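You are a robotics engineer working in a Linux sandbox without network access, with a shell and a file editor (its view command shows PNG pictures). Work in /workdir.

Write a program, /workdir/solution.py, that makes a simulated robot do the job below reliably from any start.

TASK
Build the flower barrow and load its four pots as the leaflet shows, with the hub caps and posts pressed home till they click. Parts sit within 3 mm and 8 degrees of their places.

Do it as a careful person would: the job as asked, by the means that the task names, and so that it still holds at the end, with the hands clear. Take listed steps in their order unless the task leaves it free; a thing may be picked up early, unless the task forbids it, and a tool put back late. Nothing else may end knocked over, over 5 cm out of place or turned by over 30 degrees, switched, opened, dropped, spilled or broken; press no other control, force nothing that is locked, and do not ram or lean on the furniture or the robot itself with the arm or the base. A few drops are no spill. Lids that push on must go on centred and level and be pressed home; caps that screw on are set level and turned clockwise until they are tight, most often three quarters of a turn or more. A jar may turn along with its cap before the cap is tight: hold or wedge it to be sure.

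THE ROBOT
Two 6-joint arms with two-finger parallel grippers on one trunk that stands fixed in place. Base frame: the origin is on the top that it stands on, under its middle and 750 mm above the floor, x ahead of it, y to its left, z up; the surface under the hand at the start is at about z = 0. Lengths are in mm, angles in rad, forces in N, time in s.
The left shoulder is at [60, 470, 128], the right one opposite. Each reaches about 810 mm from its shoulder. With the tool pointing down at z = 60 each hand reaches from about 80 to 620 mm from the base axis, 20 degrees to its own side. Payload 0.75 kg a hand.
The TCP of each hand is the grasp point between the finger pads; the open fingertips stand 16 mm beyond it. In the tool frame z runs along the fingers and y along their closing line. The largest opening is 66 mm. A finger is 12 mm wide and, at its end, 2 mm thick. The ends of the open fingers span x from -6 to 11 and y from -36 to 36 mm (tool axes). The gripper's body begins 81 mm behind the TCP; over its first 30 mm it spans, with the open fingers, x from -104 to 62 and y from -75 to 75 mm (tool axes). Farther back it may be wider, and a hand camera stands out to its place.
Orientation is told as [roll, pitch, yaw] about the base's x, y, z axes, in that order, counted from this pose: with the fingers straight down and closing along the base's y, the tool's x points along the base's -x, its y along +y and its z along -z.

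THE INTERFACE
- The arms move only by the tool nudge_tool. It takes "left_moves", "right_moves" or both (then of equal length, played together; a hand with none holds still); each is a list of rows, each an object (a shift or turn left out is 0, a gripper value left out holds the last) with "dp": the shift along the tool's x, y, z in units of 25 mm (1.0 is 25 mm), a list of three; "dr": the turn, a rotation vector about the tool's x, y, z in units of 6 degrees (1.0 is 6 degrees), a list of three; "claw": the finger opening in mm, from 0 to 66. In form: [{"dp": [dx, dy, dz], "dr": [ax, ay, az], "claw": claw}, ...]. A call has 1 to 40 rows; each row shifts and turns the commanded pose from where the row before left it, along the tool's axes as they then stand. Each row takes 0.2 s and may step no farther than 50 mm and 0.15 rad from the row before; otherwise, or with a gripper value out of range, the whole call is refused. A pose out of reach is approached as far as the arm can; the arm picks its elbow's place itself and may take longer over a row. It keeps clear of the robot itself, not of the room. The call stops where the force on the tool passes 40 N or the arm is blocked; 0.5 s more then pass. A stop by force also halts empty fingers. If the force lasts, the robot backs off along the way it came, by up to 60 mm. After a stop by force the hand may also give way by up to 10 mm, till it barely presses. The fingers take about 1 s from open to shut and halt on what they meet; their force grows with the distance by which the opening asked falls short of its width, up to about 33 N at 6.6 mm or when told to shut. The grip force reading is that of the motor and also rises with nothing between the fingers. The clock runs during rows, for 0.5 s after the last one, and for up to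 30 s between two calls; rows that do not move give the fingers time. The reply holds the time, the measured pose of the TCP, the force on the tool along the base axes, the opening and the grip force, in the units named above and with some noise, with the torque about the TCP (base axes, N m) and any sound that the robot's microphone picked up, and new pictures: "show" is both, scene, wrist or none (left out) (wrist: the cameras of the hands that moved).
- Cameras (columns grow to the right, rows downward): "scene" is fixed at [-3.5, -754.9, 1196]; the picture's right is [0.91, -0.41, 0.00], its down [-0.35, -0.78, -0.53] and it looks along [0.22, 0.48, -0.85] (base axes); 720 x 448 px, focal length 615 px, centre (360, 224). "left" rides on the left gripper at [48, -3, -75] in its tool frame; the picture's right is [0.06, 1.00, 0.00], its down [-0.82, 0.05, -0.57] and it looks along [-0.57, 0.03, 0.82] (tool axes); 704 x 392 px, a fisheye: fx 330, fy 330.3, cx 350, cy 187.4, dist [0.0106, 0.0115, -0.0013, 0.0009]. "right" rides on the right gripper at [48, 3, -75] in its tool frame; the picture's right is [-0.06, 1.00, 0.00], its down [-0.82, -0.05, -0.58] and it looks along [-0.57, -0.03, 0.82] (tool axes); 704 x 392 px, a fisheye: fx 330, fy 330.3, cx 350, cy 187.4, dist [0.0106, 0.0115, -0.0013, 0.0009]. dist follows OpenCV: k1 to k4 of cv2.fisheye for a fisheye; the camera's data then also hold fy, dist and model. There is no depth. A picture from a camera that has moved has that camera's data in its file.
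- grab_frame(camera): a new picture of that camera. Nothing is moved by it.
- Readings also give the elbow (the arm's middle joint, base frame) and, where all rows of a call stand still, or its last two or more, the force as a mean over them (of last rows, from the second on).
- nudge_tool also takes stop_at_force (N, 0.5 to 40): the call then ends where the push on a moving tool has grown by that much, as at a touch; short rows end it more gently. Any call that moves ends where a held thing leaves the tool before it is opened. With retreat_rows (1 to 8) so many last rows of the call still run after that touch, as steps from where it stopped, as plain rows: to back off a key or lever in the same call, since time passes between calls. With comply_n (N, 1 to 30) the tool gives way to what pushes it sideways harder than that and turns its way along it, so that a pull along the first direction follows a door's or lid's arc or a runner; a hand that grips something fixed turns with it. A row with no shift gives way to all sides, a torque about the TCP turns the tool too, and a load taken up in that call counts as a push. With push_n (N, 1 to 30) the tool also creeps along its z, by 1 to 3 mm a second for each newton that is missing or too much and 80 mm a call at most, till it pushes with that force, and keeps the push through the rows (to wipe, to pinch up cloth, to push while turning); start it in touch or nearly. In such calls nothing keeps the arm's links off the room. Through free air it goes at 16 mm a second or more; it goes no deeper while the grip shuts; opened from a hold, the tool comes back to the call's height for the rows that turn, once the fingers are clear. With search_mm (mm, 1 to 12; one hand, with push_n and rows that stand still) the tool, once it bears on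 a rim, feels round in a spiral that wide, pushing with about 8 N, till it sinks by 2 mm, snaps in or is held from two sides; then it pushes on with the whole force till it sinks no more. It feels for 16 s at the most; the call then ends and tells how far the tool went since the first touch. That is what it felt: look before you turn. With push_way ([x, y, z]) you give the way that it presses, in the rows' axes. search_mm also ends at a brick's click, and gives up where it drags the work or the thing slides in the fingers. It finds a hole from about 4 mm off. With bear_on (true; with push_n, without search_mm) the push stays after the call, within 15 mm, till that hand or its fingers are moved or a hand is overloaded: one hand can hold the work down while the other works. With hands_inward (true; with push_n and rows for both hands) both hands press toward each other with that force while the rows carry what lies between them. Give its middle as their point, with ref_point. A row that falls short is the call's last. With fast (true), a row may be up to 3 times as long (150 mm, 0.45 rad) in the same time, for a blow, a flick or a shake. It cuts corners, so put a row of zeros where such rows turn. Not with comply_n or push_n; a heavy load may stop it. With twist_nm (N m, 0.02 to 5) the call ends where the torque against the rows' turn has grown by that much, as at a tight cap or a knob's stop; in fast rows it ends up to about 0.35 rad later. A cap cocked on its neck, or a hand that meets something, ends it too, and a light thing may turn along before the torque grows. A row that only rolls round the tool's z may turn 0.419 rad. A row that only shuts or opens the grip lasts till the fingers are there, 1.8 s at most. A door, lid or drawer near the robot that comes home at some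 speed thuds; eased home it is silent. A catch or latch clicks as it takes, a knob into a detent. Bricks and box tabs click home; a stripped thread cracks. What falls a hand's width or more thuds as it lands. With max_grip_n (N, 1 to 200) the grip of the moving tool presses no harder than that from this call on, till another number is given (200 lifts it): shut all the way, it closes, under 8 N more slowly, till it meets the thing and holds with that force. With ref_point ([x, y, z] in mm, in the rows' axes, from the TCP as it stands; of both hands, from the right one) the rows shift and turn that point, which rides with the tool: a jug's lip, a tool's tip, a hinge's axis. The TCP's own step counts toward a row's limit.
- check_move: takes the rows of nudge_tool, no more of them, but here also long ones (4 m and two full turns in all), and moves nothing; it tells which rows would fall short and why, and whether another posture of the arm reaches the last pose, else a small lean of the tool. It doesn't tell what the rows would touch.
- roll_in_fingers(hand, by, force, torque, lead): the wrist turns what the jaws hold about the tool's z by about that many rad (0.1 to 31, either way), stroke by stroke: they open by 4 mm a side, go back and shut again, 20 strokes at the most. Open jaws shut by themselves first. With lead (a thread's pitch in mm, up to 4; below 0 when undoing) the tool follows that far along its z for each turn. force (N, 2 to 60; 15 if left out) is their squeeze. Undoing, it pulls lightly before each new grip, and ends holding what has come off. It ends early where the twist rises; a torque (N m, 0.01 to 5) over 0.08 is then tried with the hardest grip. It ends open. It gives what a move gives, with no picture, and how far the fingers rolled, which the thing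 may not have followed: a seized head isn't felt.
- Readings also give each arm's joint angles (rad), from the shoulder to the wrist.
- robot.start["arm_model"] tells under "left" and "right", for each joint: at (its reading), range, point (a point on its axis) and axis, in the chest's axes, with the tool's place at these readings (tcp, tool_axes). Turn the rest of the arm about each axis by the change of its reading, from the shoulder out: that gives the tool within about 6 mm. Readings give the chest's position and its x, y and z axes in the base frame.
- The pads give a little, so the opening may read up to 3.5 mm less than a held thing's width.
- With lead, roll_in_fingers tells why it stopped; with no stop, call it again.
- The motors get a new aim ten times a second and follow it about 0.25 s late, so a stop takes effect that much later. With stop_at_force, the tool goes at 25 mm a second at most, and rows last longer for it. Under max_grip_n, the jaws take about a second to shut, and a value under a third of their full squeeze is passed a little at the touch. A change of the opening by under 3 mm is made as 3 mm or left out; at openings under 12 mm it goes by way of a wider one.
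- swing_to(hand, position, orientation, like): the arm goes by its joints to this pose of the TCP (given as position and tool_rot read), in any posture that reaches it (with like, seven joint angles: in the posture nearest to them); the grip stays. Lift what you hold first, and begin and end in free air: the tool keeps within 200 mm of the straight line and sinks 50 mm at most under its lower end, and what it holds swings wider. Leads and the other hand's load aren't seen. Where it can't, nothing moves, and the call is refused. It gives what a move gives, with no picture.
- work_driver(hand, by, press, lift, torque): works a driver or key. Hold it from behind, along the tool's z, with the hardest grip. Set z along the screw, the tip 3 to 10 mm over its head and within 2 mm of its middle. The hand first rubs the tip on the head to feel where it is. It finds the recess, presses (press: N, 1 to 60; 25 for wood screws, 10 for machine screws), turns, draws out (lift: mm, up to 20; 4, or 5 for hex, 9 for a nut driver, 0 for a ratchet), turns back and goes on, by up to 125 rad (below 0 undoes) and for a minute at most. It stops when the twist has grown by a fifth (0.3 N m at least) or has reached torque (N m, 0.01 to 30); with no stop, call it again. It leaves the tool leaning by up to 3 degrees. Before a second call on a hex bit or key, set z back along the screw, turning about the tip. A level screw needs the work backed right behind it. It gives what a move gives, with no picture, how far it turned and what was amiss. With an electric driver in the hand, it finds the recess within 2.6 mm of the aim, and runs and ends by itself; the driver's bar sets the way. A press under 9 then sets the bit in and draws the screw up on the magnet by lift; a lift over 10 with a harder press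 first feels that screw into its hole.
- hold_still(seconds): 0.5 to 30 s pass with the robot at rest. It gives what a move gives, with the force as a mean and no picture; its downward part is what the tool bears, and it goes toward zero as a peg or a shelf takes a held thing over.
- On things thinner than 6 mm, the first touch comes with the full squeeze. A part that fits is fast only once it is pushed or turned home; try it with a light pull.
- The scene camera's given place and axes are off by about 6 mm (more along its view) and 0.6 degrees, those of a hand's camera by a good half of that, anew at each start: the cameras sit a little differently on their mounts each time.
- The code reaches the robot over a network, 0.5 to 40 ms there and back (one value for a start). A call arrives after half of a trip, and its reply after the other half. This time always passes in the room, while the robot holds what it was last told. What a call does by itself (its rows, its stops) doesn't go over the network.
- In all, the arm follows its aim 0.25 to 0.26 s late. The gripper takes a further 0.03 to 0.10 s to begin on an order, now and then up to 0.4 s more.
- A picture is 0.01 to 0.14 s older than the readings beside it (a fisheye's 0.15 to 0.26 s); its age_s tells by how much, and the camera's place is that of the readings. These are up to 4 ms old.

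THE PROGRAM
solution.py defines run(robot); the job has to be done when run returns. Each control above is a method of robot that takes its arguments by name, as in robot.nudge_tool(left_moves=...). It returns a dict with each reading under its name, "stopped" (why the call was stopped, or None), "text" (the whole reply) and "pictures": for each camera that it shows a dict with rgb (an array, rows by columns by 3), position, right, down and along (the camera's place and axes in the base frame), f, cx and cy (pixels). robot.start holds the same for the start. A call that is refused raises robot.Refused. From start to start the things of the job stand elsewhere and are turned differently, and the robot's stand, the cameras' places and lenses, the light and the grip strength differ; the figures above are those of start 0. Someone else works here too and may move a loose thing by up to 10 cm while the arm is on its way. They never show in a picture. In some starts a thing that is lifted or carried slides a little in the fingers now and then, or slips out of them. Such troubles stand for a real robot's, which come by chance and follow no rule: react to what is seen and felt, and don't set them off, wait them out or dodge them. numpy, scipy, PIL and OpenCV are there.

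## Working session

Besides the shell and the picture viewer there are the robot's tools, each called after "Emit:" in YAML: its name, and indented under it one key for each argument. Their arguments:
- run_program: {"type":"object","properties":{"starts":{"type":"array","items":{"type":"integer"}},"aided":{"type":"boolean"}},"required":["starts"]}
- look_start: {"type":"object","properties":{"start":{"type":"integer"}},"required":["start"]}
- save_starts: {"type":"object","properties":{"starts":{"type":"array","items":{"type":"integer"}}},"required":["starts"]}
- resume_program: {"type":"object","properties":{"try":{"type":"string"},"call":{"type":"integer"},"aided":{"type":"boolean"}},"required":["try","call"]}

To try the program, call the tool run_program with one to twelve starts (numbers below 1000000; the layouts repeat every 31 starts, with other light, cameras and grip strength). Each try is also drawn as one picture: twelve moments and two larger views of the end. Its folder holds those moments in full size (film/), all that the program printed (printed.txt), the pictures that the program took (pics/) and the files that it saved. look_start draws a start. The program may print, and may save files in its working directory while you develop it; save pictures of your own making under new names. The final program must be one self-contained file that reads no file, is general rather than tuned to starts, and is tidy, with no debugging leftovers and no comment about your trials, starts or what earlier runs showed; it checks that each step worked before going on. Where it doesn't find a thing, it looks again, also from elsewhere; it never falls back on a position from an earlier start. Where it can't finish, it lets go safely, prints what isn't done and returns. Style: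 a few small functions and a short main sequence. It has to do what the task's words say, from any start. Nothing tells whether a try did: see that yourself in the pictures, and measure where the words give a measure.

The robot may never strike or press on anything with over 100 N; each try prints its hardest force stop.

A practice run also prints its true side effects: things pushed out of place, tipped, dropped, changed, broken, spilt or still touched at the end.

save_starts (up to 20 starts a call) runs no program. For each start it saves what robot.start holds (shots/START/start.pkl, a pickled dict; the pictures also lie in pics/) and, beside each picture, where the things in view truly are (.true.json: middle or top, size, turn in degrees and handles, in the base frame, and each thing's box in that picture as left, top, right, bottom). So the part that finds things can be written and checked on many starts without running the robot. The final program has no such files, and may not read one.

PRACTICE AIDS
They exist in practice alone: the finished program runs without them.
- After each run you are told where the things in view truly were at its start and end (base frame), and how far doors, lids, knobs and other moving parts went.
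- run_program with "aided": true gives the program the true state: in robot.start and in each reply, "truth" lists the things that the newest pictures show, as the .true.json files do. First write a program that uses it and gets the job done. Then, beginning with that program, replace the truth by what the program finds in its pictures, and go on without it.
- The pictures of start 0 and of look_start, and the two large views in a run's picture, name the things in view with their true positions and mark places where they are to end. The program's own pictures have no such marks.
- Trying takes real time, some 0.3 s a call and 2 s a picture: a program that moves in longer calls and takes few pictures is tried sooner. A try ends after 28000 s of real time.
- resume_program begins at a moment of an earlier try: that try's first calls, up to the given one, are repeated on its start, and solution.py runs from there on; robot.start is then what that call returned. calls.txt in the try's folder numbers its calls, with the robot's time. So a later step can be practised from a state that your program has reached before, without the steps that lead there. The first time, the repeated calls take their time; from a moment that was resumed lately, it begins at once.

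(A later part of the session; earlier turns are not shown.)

View /workdir/v/a.png

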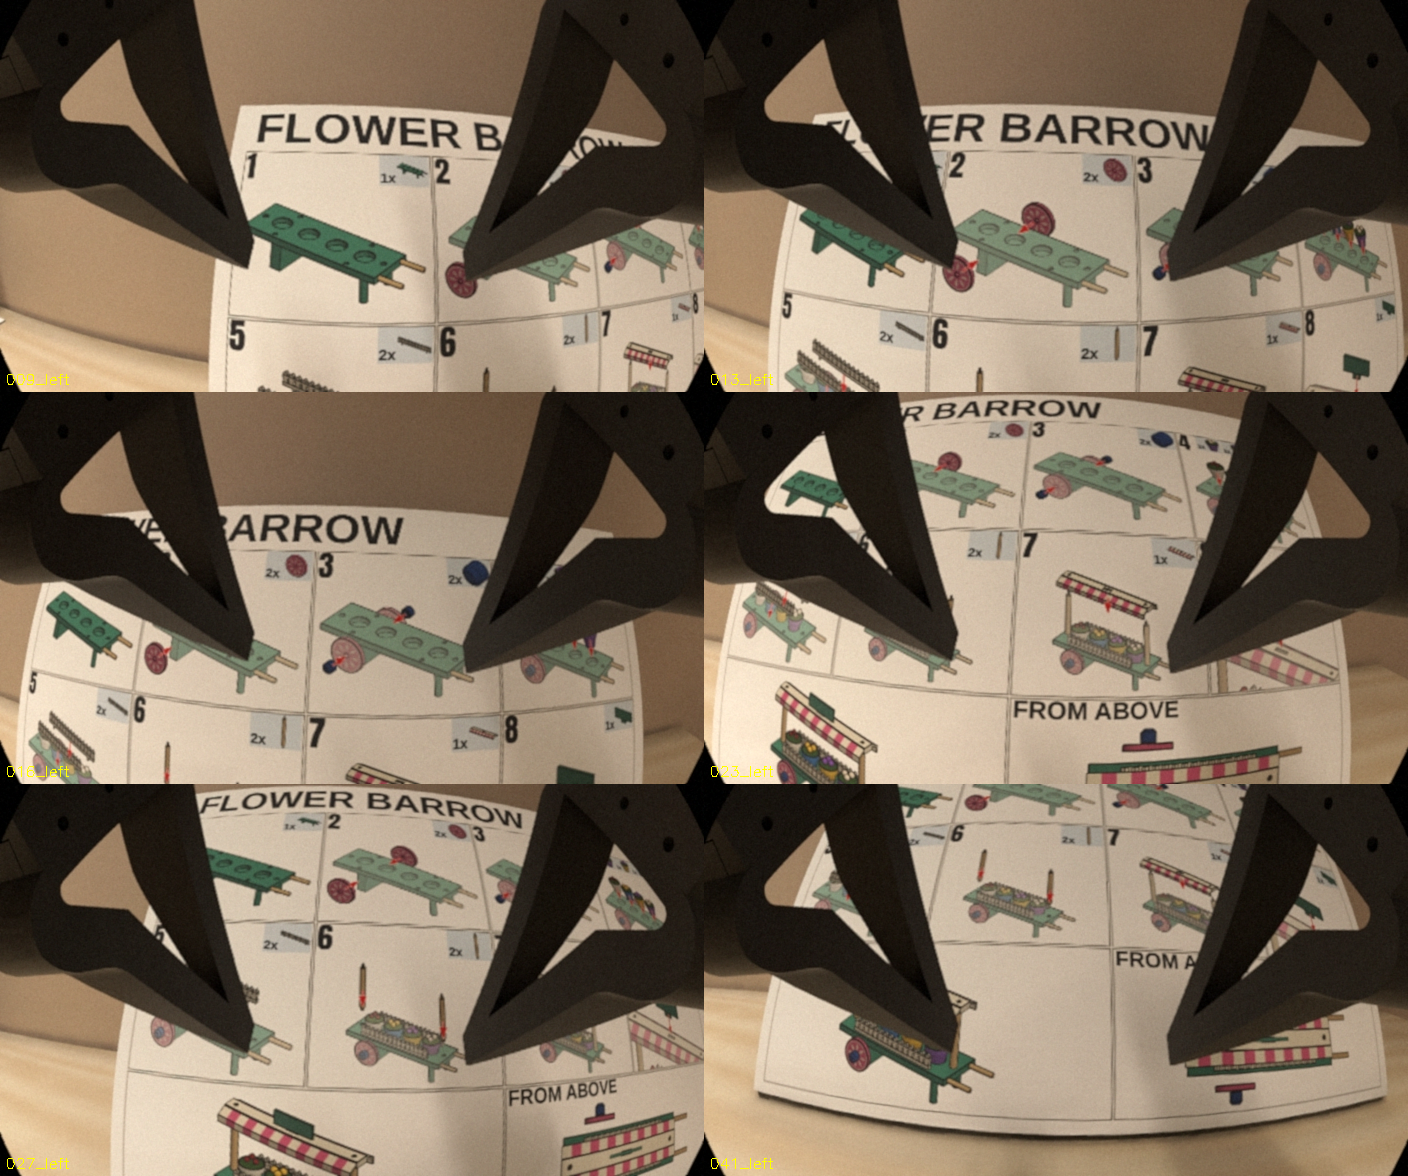

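```bash
cd /workdir; mkdir -p dev; cat > dev/base.py <<'E'
import numpy as np, cv2, pickle, time
from scipy.spatial.transform import Rotation as Rot
R0=np.diag([-1.,1,-1])
rad=np.radians
def rot(r): return Rot.from_euler('xyz',r).as_matrix()@R0
def rv(v): return Rot.from_rotvec(v).as_matrix()
def logR(R): return Rot.from_matrix(R).as_rotvec()
def Rz(a): return rv([0,0,a])
def Ry(a): return rv([0,a,0])
def Rx(a): return rv([a,0,0])
def T(R=np.eye(3),p=(0,0,0)):
    M=np.eye(4);M[:3,:3]=R;M[:3,3]=p;return M
def toolR(yaw,tilt=0,side=0):
    "yaw: heading of the tool's -x (deg); tilt>0: fingers point toward the heading (camera low)"
    return Rz(rad(yaw))@Ry(-rad(tilt))@Rx(rad(side))@R0
LIM=np.array([[-3.054,3.054],[-1.815,1.221],[0.035,3.106],[-3.054,3.054],[-1.83,2.199],[-3.054,3.054]])
UP,OFF,FORE,HAND=305.94,0.1974,300.,200.
def fk(h,q):
    s=-1 if h=='left' else 1
    R=Rz(s*q[0])@Ry(q[1]); p=np.array([60,-s*470,128.])+R@np.array([60,0,300.])
    R=R@Ry(q[2]); p=p+R@[0,0,FORE]
    R=R@Rz(s*q[3])@Ry(q[4])@Rz(s*q[5])
    return T(R,p+R[:,2]*HAND)
def ik(h,p,R):
    s=-1 if h=='left' else 1
    w=np.array(p)-R[:,2]*HAND-[60,-s*470,128.]
    a=np.arctan2(w[1],w[0]); r=np.hypot(w[0],w[1]); d=np.linalg.norm(w)
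    if d>UP+FORE-1: return None
    q2=np.arctan2(r,w[2])-np.arccos((UP**2+d*d-FORE**2)/(2*UP*d))-OFF
    q3=np.pi-np.arccos((UP**2+FORE**2-d*d)/(2*UP*FORE))+OFF
    M=(Rz(a)@Ry(q2+q3)).T@R
    e=Rot.from_matrix(M).as_euler('ZYZ')
    return np.array([s*a,q2,q3,s*e[0],e[1],s*e[2]])
def reach(h,p,R):
    q=ik(h,p,R)
    return q is not None and (q>LIM[:,0]+.03).all() and (q<LIM[:,1]-.03).all()
LOG=[]
class Arm:
    def __init__(s,robot,h):
        s.r=robot;s.h=h;s.upd(robot.start)
    def upd(s,o):
        s.o=o;s.p=np.array(o[s.h+'_position']);s.R=rot(o[s.h+'_tool_rot']);s.q=np.delete(o[s.h+'_joint angles'],2)
    def rows(s,rows,**k):
        o=s.r.nudge_tool(**{s.h+'_moves':rows},**k);s.upd(o);return o
    def go(s,p,R=None,claw=None,step=25,pad=0,quiet=True,**k):
        p=np.array(p,float)
        if R is None: R=s.R
        v=logR(s.R.T@R)
        n=int(max(1,np.ceil(np.linalg.norm(p-s.p)/step),np.ceil(np.linalg.norm(v)/0.12)))
        rows=[];Rc=s.R.copy();d=(p-s.p)/n
        for i in range(n):
            row={'dp':list(Rc.T@d/25),'dr':list(np.degrees(v/n)/6)}
            if claw is not None: row['claw']=claw
            rows.append(row);Rc=Rc@rv(v/n)
        o=s.rows(rows+[{}]*pad,**k)
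        e=s.p-p
        if not quiet or o['stopped'] or np.linalg.norm(e)>15: print(s.h,'cmd',p.round(1),'err',e.round(1),np.degrees(logR(s.R@R.T)).round(2),o['stopped'],o[s.h+'_force'],o['t'])
        return o
    def snap(s,name=''):
        o=s.rows([{}],show='wrist')
        pic=o['pictures'][s.h]
        LOG.append(dict(name=name,h=s.h,pic=pic,q=s.q,p=s.p,R=s.R,w=o[s.h+'_grip_width'],truth=o.get('truth'),t=o['t']))
        return pic
def dump():
    pickle.dump(LOG,open('log.pkl','wb'))
def things(robot,name): return [t for t in robot.start['truth'] if name in t['name']]
E
cat > solution.py <<'E'
import sys; sys.path.insert(0,'/workdir/dev')
from base import *
def view(A,tgt,yaw,tilt,dist,name,px=(0,0)):
    R=toolR(yaw,tilt)
    a=rad(20)
    p=np.array(tgt)-R@(np.array([48,0,-75.])+dist*np.array([-np.sin(a),0,np.cos(a)]))
    if not reach(A.h,p,R): print('unreach',name,yaw,tilt);return
    if np.linalg.norm(p-A.p)>60:
        A.go([A.p[0],A.p[1],max(A.p[2],170)])
        v=logR(A.R.T@R)
        if np.linalg.norm(v)>1.5: A.go(A.p,toolR(0 if A.h=='x' else (-45 if A.h=='left' else 45),0))
        A.go([p[0],p[1],max(p[2],170)],R)
    A.go(p,R); A.go(p,R); A.snap(name)
def run(robot):
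    L=Arm(robot,'left');Rr=Arm(robot,'right')
    for A in (L,Rr): print(fk(A.h,A.q).round(3),A.p,A.R.round(3),ik(A.h,A.p,A.R),A.q)
    L.go([250,350,280],toolR(0))
    b=things(robot,'barrow body')[0];c=np.array(b['centre']);B=Rz(rad(b['yaw']))
    print(b)
    for i,(x,y,z,yaw,tilt,d) in enumerate([(0,0,54,0,0,260),(0,0,54,90,0,260),(0,0,54,0,-15,200),(70,0,54,0,-15,140),(0,0,54,0,-15,140),(-70,0,54,0,-15,140),(-70,-50,35,0,30,140),(90,-40,35,0,30,140),(0,-40,35,0,30,200),(120,0,40,90,35,150)]):
        view(Rr,np.r_[c[:2],0]+B@[x,y,z],yaw,tilt,d,'body%d'%i)
    t=things(robot,'striped')[0];c=np.array(t['centre'])
    for i,(dx,yaw,tilt,d) in enumerate([(0,0,-15,220),(0,0,-15,130),(-100,0,-15,120),(100,0,-15,120),(100,90,40,140),(0,0,35,170)]):
        view(Rr,c+Rz(rad(t['yaw']))@[dx,0,0],yaw,tilt,d,'awn%d'%i)
    c=things(robot,'hub cap')[0]['centre']
    for i,(yaw,tilt,d) in enumerate([(0,-15,125),(90,30,125)]): view(Rr,c,yaw,tilt,d,'cap%d'%i)
    c=things(robot,'purple')[0]['centre']
    for i,(yaw,tilt,d) in enumerate([(0,-10,140),(0,40,140)]): view(Rr,c,yaw,tilt,d,'pot%d'%i)
    # leaflet
    Rr.go([Rr.p[0],Rr.p[1],250]);Rr.go([300,-150,260],toolR(0,0))
    Rr.snap('leaf')
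    Rr.go([250,-350,260],toolR(0,0))
    t=things(robot,'drilled')[0];c=np.array(t['centre']);B=Rz(rad(t['yaw']))
    for i,(x,y,z,yaw,tilt,d) in enumerate([(0,0,20,-19,-15,270),(0,0,20,-109,-15,270),(0,-70,30,-19,30,150),(40,-70,30,-19,-10,130),(50,20,30,-19,20,130),(-30,25,130,-19,20,130),(50,80,37,-109,20,150),(50,80,40,-19,0,140),(40,20,30,161,20,170)]):
        view(L,np.r_[c[:2],0]+B@[x,y,z],yaw,tilt,d,'blk%d'%i)
    dump()
E
```

```text
(no output)
```

Emit:
run_program:
  starts: [14]
  aided: true

```text
start 14: the program ran to its end; ended at 176 s after 138 calls; force stops 0; side effects: none; picture: runs/005_start14/film.png
truly, at the start (base frame, mm): barrow body middle [295.0, -1.0, 27.0], turned -90.0 degrees; pink wheel middle [413.0, 319.0, 37.0], turned -109.0 degrees; picket rail middle [256.0, 332.0, 28.0], turned -109.0 degrees; pink wheel middle [385.0, 238.0, 37.0], turned -109.0 degrees; picket rail middle [298.0, 317.0, 28.0], turned -109.0 degrees; white flower pot middle [383.0, -104.0, 25.0], turned -121.0 degrees; blue flower pot middle [51.0, -299.0, 25.0], turned -51.0 degrees; yellow flower pot middle [165.0, -66.0, 25.0], turned -149.0 degrees; purple flower pot middle [242.0, -372.0, 25.0], turned -18.0 degrees; striped awning middle [398.0, -277.0, 12.0], turned -97.0 degrees; shop sign middle [333.0, 250.0, 28.0], turned -109.0 degrees; hub cap middle [252.0, -178.0, 8.0], turned -108.0 degrees; awning post middle [368.0, 350.0, 74.0], turned -109.0 degrees; hub cap middle [194.0, -186.0, 8.0], turned -14.0 degrees; awning post middle [350.0, 299.0, 74.0], turned -109.0 degrees; drilled block middle [327.0, 307.0, 10.0], turned -109.0 degrees
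truly, at the end (base frame, mm): barrow body middle [301.0, 0.0, 27.0], turned -90.0 degrees; pink wheel middle [413.0, 319.0, 37.0], turned -109.0 degrees; picket rail middle [256.0, 332.0, 28.0], turned -109.0 degrees; pink wheel middle [385.0, 238.0, 37.0], turned -109.0 degrees; picket rail middle [298.0, 317.0, 28.0], turned -109.0 degrees; white flower pot middle [383.0, -104.0, 25.0], turned -121.0 degrees; blue flower pot middle [51.0, -299.0, 25.0], turned -51.0 degrees; yellow flower pot middle [165.0, -66.0, 25.0], turned -149.0 degrees; purple flower pot middle [242.0, -372.0, 25.0], turned -18.0 degrees; striped awning middle [396.0, -278.0, 12.0], turned -97.0 degrees; shop sign middle [333.0, 250.0, 28.0], turned -109.0 degrees; hub cap middle [252.0, -178.0, 8.0], turned -108.0 degrees; awning post middle [368.0, 350.0, 74.0], turned -109.0 degrees; hub cap middle [194.0, -186.0, 8.0], turned -14.0 degrees; awning post middle [343.0, 294.0, 74.0], turned -111.0 degrees; drilled block middle [327.0, 307.0, 10.0], turned -109.0 degrees
  9.00000e-03  1.47551e+02]
 [ 7.00000e-03  9.00000e-03 -1.00000e+00  2.45548e+02]
 [ 0.00000e+00  0.00000e+00  0.00000e+00  1.00000e+00]] [322.  147.9 245.8] [[-1.     0.002 -0.007]
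 [ 0.002  1.     0.011]
 [ 0.007  0.011 -1.   ]] [ 8.88666437e-01  2.05668673e-01  1.24362719e+00 -1.54134662e-03
  1.70524519e+00  8.86431217e-01] [0.888 0.206 1.244 0.    1.703 0.885]
[[-1.00000e+00 -4.00000e-03 -6.00000e-03  3.29749e+02]
 [-4.00000e-03  1.00000e+00 -8.00000e-03 -1.30771e+02]
 [ 7.00000e-03 -8.00000e-03 -1.00000e+00  2.45949e+02]
 [ 0.00000e+00  0.00000e+00  0.00000e+00  1.00000e+00]] [ 328.8 -131.1  246.6] [[-1.    -0.004 -0.007]
 [-0.004  1.    -0.009]
 [ 0.007 -0.009 -1.   ]] [ 9.00314471e-01  2.71813263e-01  1.14601495e+00 -1.55506125e-04
  1.73516510e+00  8.96258400e-01] [0.899 0.274 1.145 0.    1.733 0.895]
{'name': 'barrow body', 'centre': [295.0, -1.0, 27.0], 'size': [282.0, 80.0, 54.0], 'yaw': -90.0, 'tilt': 0, 'foot_top_z': [0.0, 54.0]}
right cmd [295.  -41.9 223.3] err [  0.9   3.7 -15.6] [-1.32  0.8  -0.11] None [3.5, 6.2, 2.7] 10.4
right cmd [309.8 -71.  170. ] err [  0.8   2.1 -16.2] [-1.43  1.39  0.17] None [3.4, 5.0, 1.0] 20.7
right cmd [309.8  -1.  170. ] err [ 0.7 -3.7 23.5] [ 1.84 -1.19 -0.07] None [-1.5, -2.3, -0.4] 25.3
unreach body5 0 -15
right cmd [307.9  -1.7 170. ] err [-1.1 -2.6 18.5] [ 1.71 -1.49 -0.05] None [-2.3, -4.0, -1.5] 29.2
right cmd [216.7  69.1 170. ] err [  0.5  -1.7 -25.1] [-2.28  0.02 -0.  ] None [0.3, -0.7, -2.1] 35.3
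right cmd [228.  -92.2 170. ] err [  0.2  -1.1 -20.1] [-2.38  0.25 -0.06] None [0.4, 0.5, -2.0] 41.3
right cmd [180.9  -1.  170. ] err [ 1.5 -0.9 17.9] [ 1.64 -0.03  0.37] None [-0.3, -4.5, -1.9] 42.8
right cmd [180.6  -0.9 170. ] err [ -0.3  -2.9 -24.1] [-2.67 -0.15  0.16] None [0.1, 0.3, -3.1] 46.2
right cmd [180.3  -3.8 145.9] err [-1.3  0.8 21.4] [ 2.27 -0.33 -0.06] None [-1.0, -5.1, -1.3] 48.4
right cmd [ 293.7 -161.6  170. ] err [ -2.7  -1.6 -18.7] [-1.47  1.67 -0.07] None [0.7, 0.2, -2.6] 54.7
right cmd [ 414.1 -278.2  170. ] err [ -2.6  -0.7 -18.6] [-0.92  2.18  0.27] None [-0.4, 0.0, -1.4] 67.4
right cmd [ 426.7 -177.7  170. ] err [ 0.9 -2.  17.8] [ 0.67 -1.99 -0.17] None [-3.9, -2.8, -2.2] 68.9
right cmd [ 426.  -175.6  170. ] err [  1.9  -2.8 -31.4] [-2.19  3.22 -0.33] None [0.1, 0.6, -1.6] 73.6
right cmd [ 402.3 -376.3   46.7] err [ 1.8 -1.5 16. ] [ 0.78 -2.11 -0.02] None [-0.4, -0.5, 1.7] 77.6
left cmd [318.1 258.4 170. ] err [ -5.4   1.6 -15. ] [1.57 1.39 0.36] None [0.1, -0.3, -2.2] 153.9
```

```bash
cd /workdir; cat > lg.py <<'E'
import sys,cv2,numpy as np,pickle,re
# lg.py run regex cols scale rot
L=pickle.load(open(f'{sys.argv[1]}/log.pkl','rb'))
cols,sc,rot=int(sys.argv[3]),float(sys.argv[4]),int(sys.argv[5])
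ims=[]
for e in L:
    if not re.fullmatch(sys.argv[2],e['name']): continue
    im=e['pic']['rgb'][:,:,::-1]
    if rot: im=im[::-1,::-1]
    im=cv2.resize(im.copy(),None,fx=sc,fy=sc,interpolation=cv2.INTER_CUBIC if sc>1 else cv2.INTER_AREA)
    cv2.putText(im,e['name'],(5,im.shape[0]-8),0,0.5,(0,255,255),1)
    ims.append(im)
while len(ims)%cols: ims.append(ims[0]*0)
cv2.imwrite('v/a.png',np.vstack([np.hstack(ims[i:i+cols]) for i in range(0,len(ims),cols)]))
E
python3 lg.py runs/005_start14 'body.*' 2 1 1
```

```text
(no output)
```

View /workdir/v/a.png

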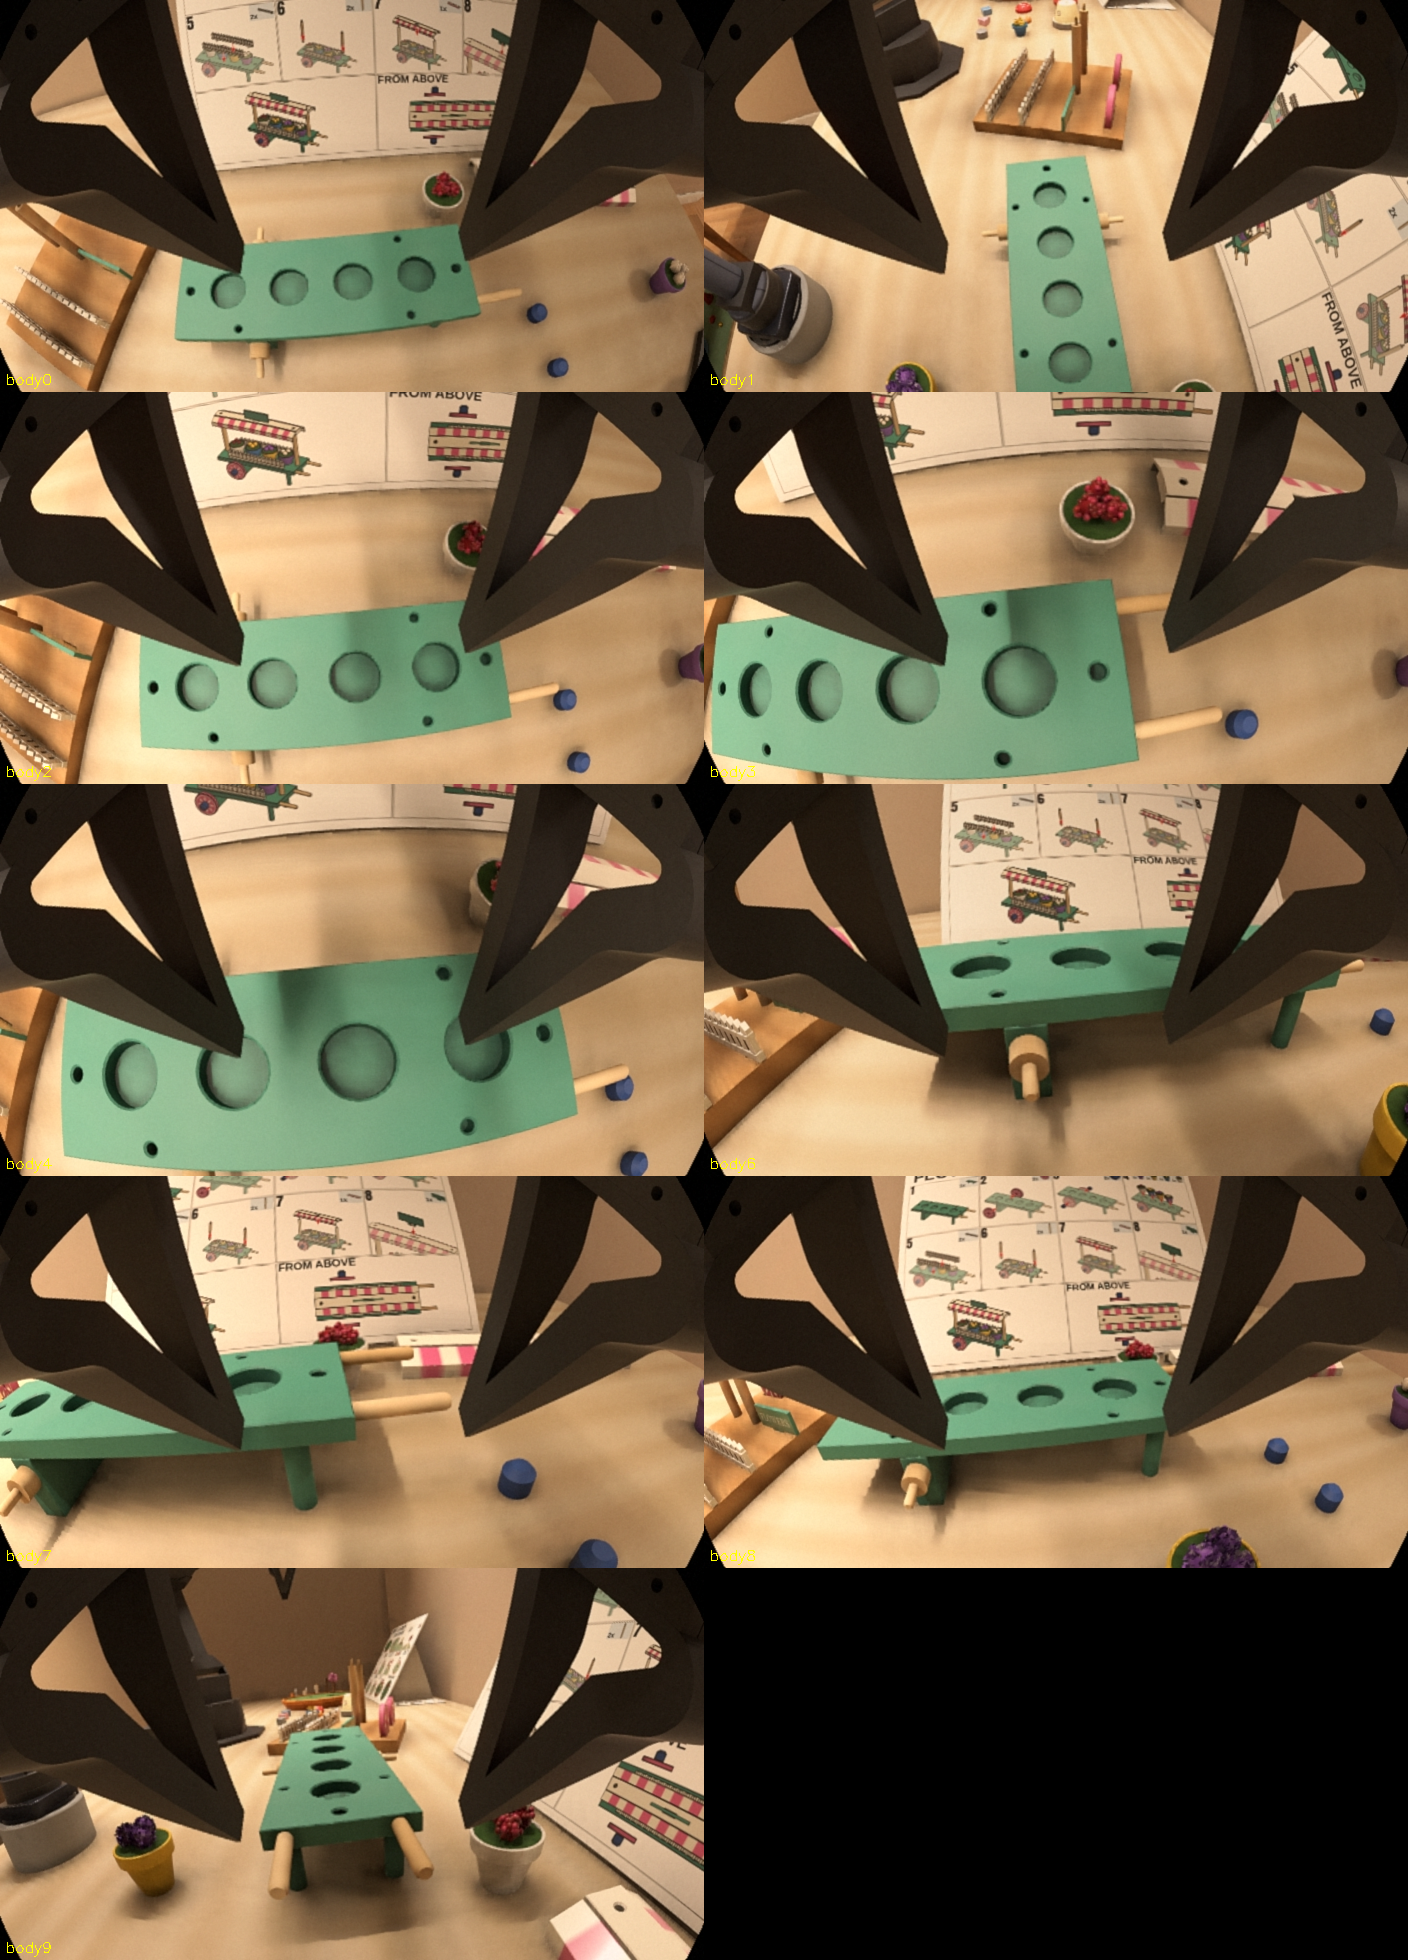

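```bash
cd /workdir; python3 lg.py runs/005_start14 'awn[0245]|cap.*|pot.*' 2 1 1; cp v/a.png v/b.png;  python3 lg.py runs/005_start14 'blk[1-8]' 2 1 1
```

```text
(no output)
```

View /workdir/v/b.png

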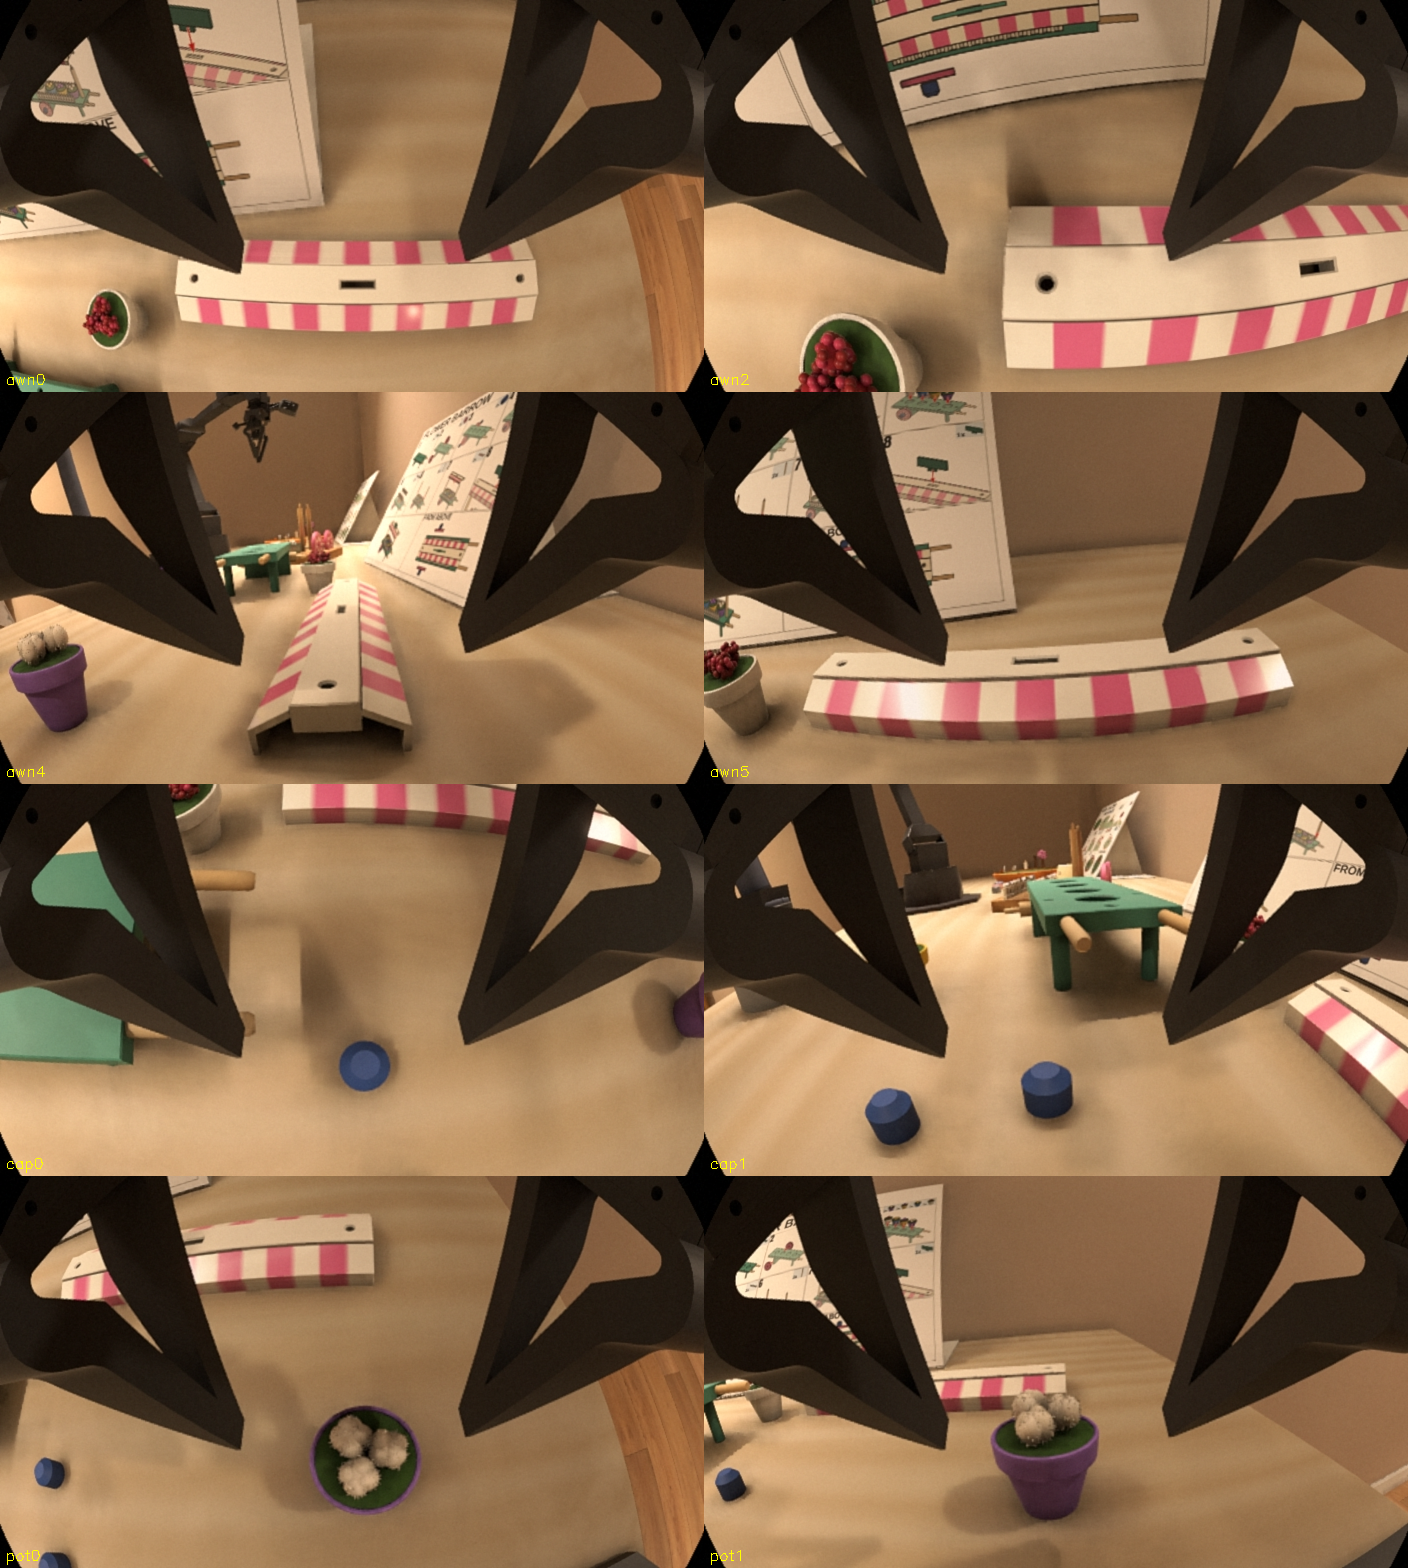

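View /workdir/v/a.png

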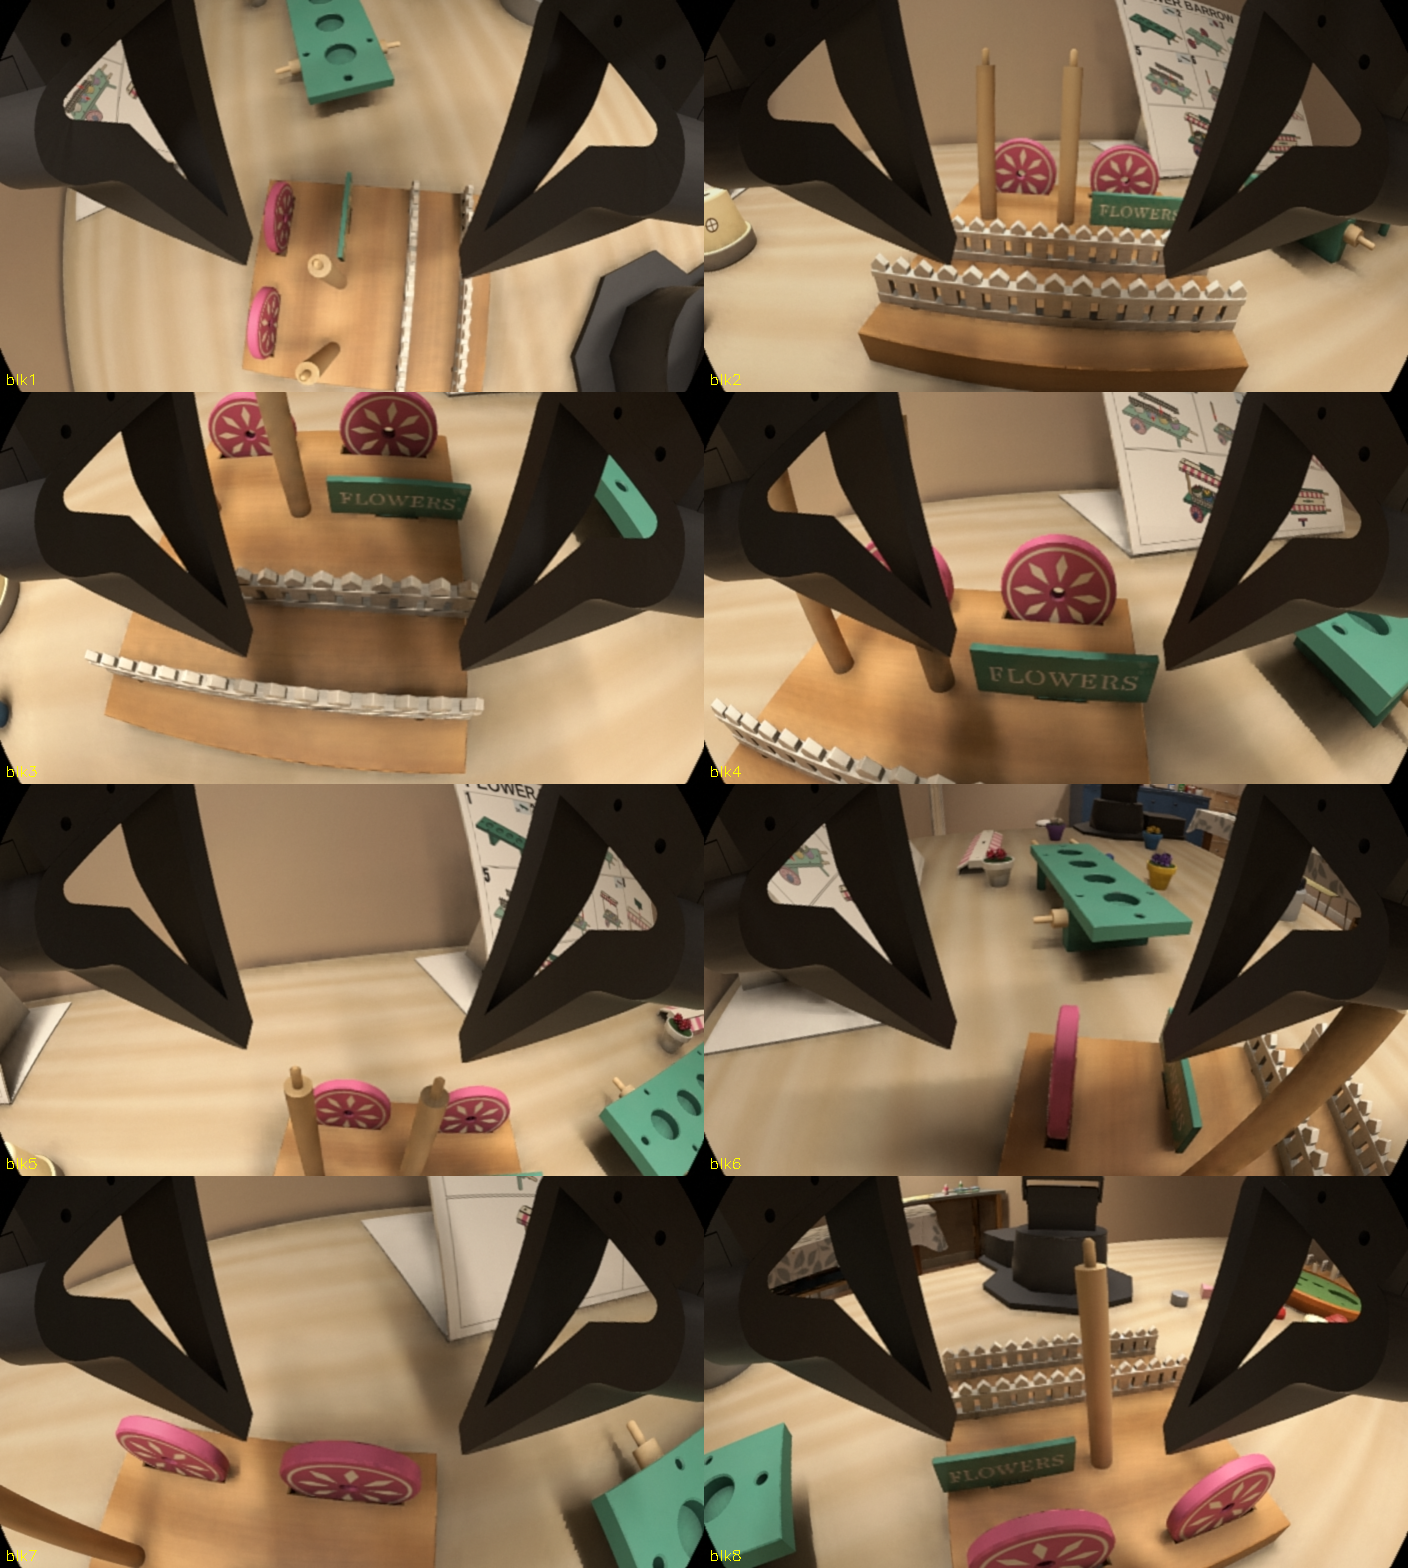

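```bash
cd /workdir; cat > crop.py <<'E'
import sys,cv2,numpy as np,pickle
# crop.py run scale cols name:x,y,w,h (coords in rotated picture)
L={e['name']:e for e in pickle.load(open(f'{sys.argv[1]}/log.pkl','rb'))}
sc=float(sys.argv[2]);cols=int(sys.argv[3]);ims=[]
for a in sys.argv[4:]:
    n,b=a.split(':');x,y,w,h=map(int,b.split(','))
    im=L[n]['pic']['rgb'][::-1,::-1,::-1][y:y+h,x:x+w]
    ims.append(cv2.resize(im.copy(),None,fx=sc,fy=sc,interpolation=cv2.INTER_CUBIC))
h=max(i.shape[0] for i in ims);w=max(i.shape[1] for i in ims)
ims=[cv2.copyMakeBorder(i,0,h-i.shape[0],0,w-i.shape[1],0) for i in ims]
while len(ims)%cols: ims.append(ims[0]*0)
cv2.imwrite('v/a.png',np.vstack([np.hstack(ims[i:i+cols]) for i in range(0,len(ims),cols)]))
E
python3 crop.py runs/005_start14 4 3 body4:400,160,120,100 body4:460,215,120,100 body6:265,225,120,100 blk4:295,150,120,100 blk8:330,50,120,100 awn2:290,240,120,100 cap1:290,260,120,100 blk2:300,250,120,100 blk4:300,240,120,100; python3 - <<'E'
import pickle
print({(pickle.load(open(f'shots/{s}/start.pkl','rb'))['pictures'][h]['f'],) for s in range(34) for h in ['left','right']})
E
```

```text
{(330.0,)}
```

View /workdir/v/a.png

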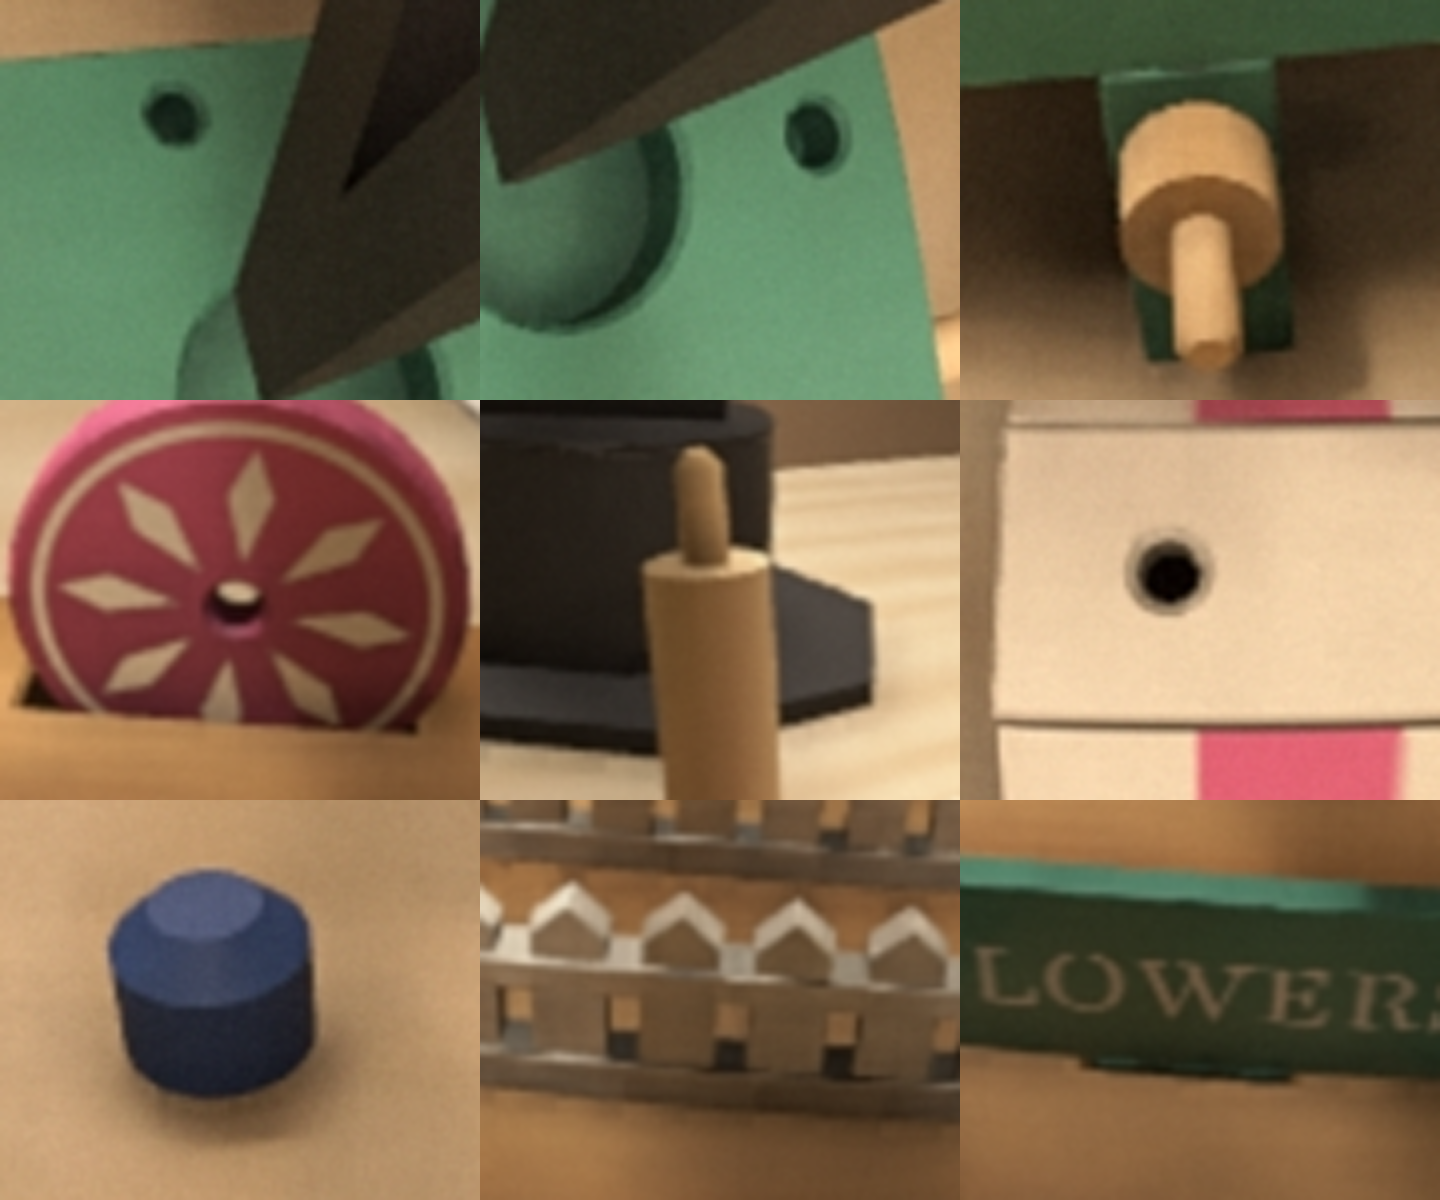

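```bash
cd /workdir; cat >> dev/base.py <<'E'
class CArm(Arm):
    "tracks the commanded pose"
    def __init__(s,robot,h):
        super().__init__(robot,h); s.cp=s.p.copy(); s.cR=s.R.copy()
    def go(s,p,R=None,claw=None,step=25,pad=0,**k):
        p=np.array(p,float)
        if R is None: R=s.cR
        v=logR(s.cR.T@R)
        n=int(max(1,np.ceil(np.linalg.norm(p-s.cp)/step),np.ceil(np.linalg.norm(v)/0.12)))
        rows=[];Rc=s.cR.copy();d=(p-s.cp)/n
        for i in range(n):
            row={'dp':list(Rc.T@d/25),'dr':list(np.degrees(v/n)/6)}
            if claw is not None: row['claw']=claw
            rows.append(row);Rc=Rc@rv(v/n)
        o=s.rows(rows+[{}]*pad,**k);s.cp=p;s.cR=R
        if o['stopped']: print('STOP',o['stopped'])
        return o
    def err(s): return '%s %s'%((s.p-s.cp).round(1),np.degrees(logR(s.R@s.cR.T)).round(1))
E
cat > solution.py <<'E'
import sys; sys.path.insert(0,'/workdir/dev')
from base import *
def run(robot):
    L=CArm(robot,'left');A=CArm(robot,'right')
    L.go([250,400,280],toolR(0),pad=3)
    A.go([280,-100,230],toolR(0),pad=3)
    for step in (25,8):
      for d in ([0,0,-100],[0,0,100],[-100,0,0],[100,0,0],[0,-100,0],[0,100,0]):
        A.go(A.cp+d,step=step);s=[A.err()]
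        for i in range(3): A.rows([{}]);s.append(A.err())
        A.rows([{}]*10);s.append(A.err())
        print(step,d,' | '.join(s))
    A.go([250,-300,280],toolR(0),pad=3)
    for H in (L,A):
        for w in (66,50,35,20,8,0):
            H.go(H.cp,claw=w,pad=4);H.snap('fing_%s_%d'%(H.h,w))
        H.go(H.cp,claw=66)
    A.go([280,-20,200],toolR(0),pad=3);A.go([280,-20,110],toolR(0),step=10,pad=5)
    for ax in range(3):
        for sg in (1,-1):
            s=[]
            for i in range(4):
                d=np.zeros(3);d[ax]=sg*1.0
                A.go(A.cp+d,pad=1);A.snap('small_%d_%d_%d'%(ax,sg,i));s.append(str((A.p-[280,-20,110]).round(1)))
            print(ax,sg,*s)
    dump()
E
```

```text
(no output)
```

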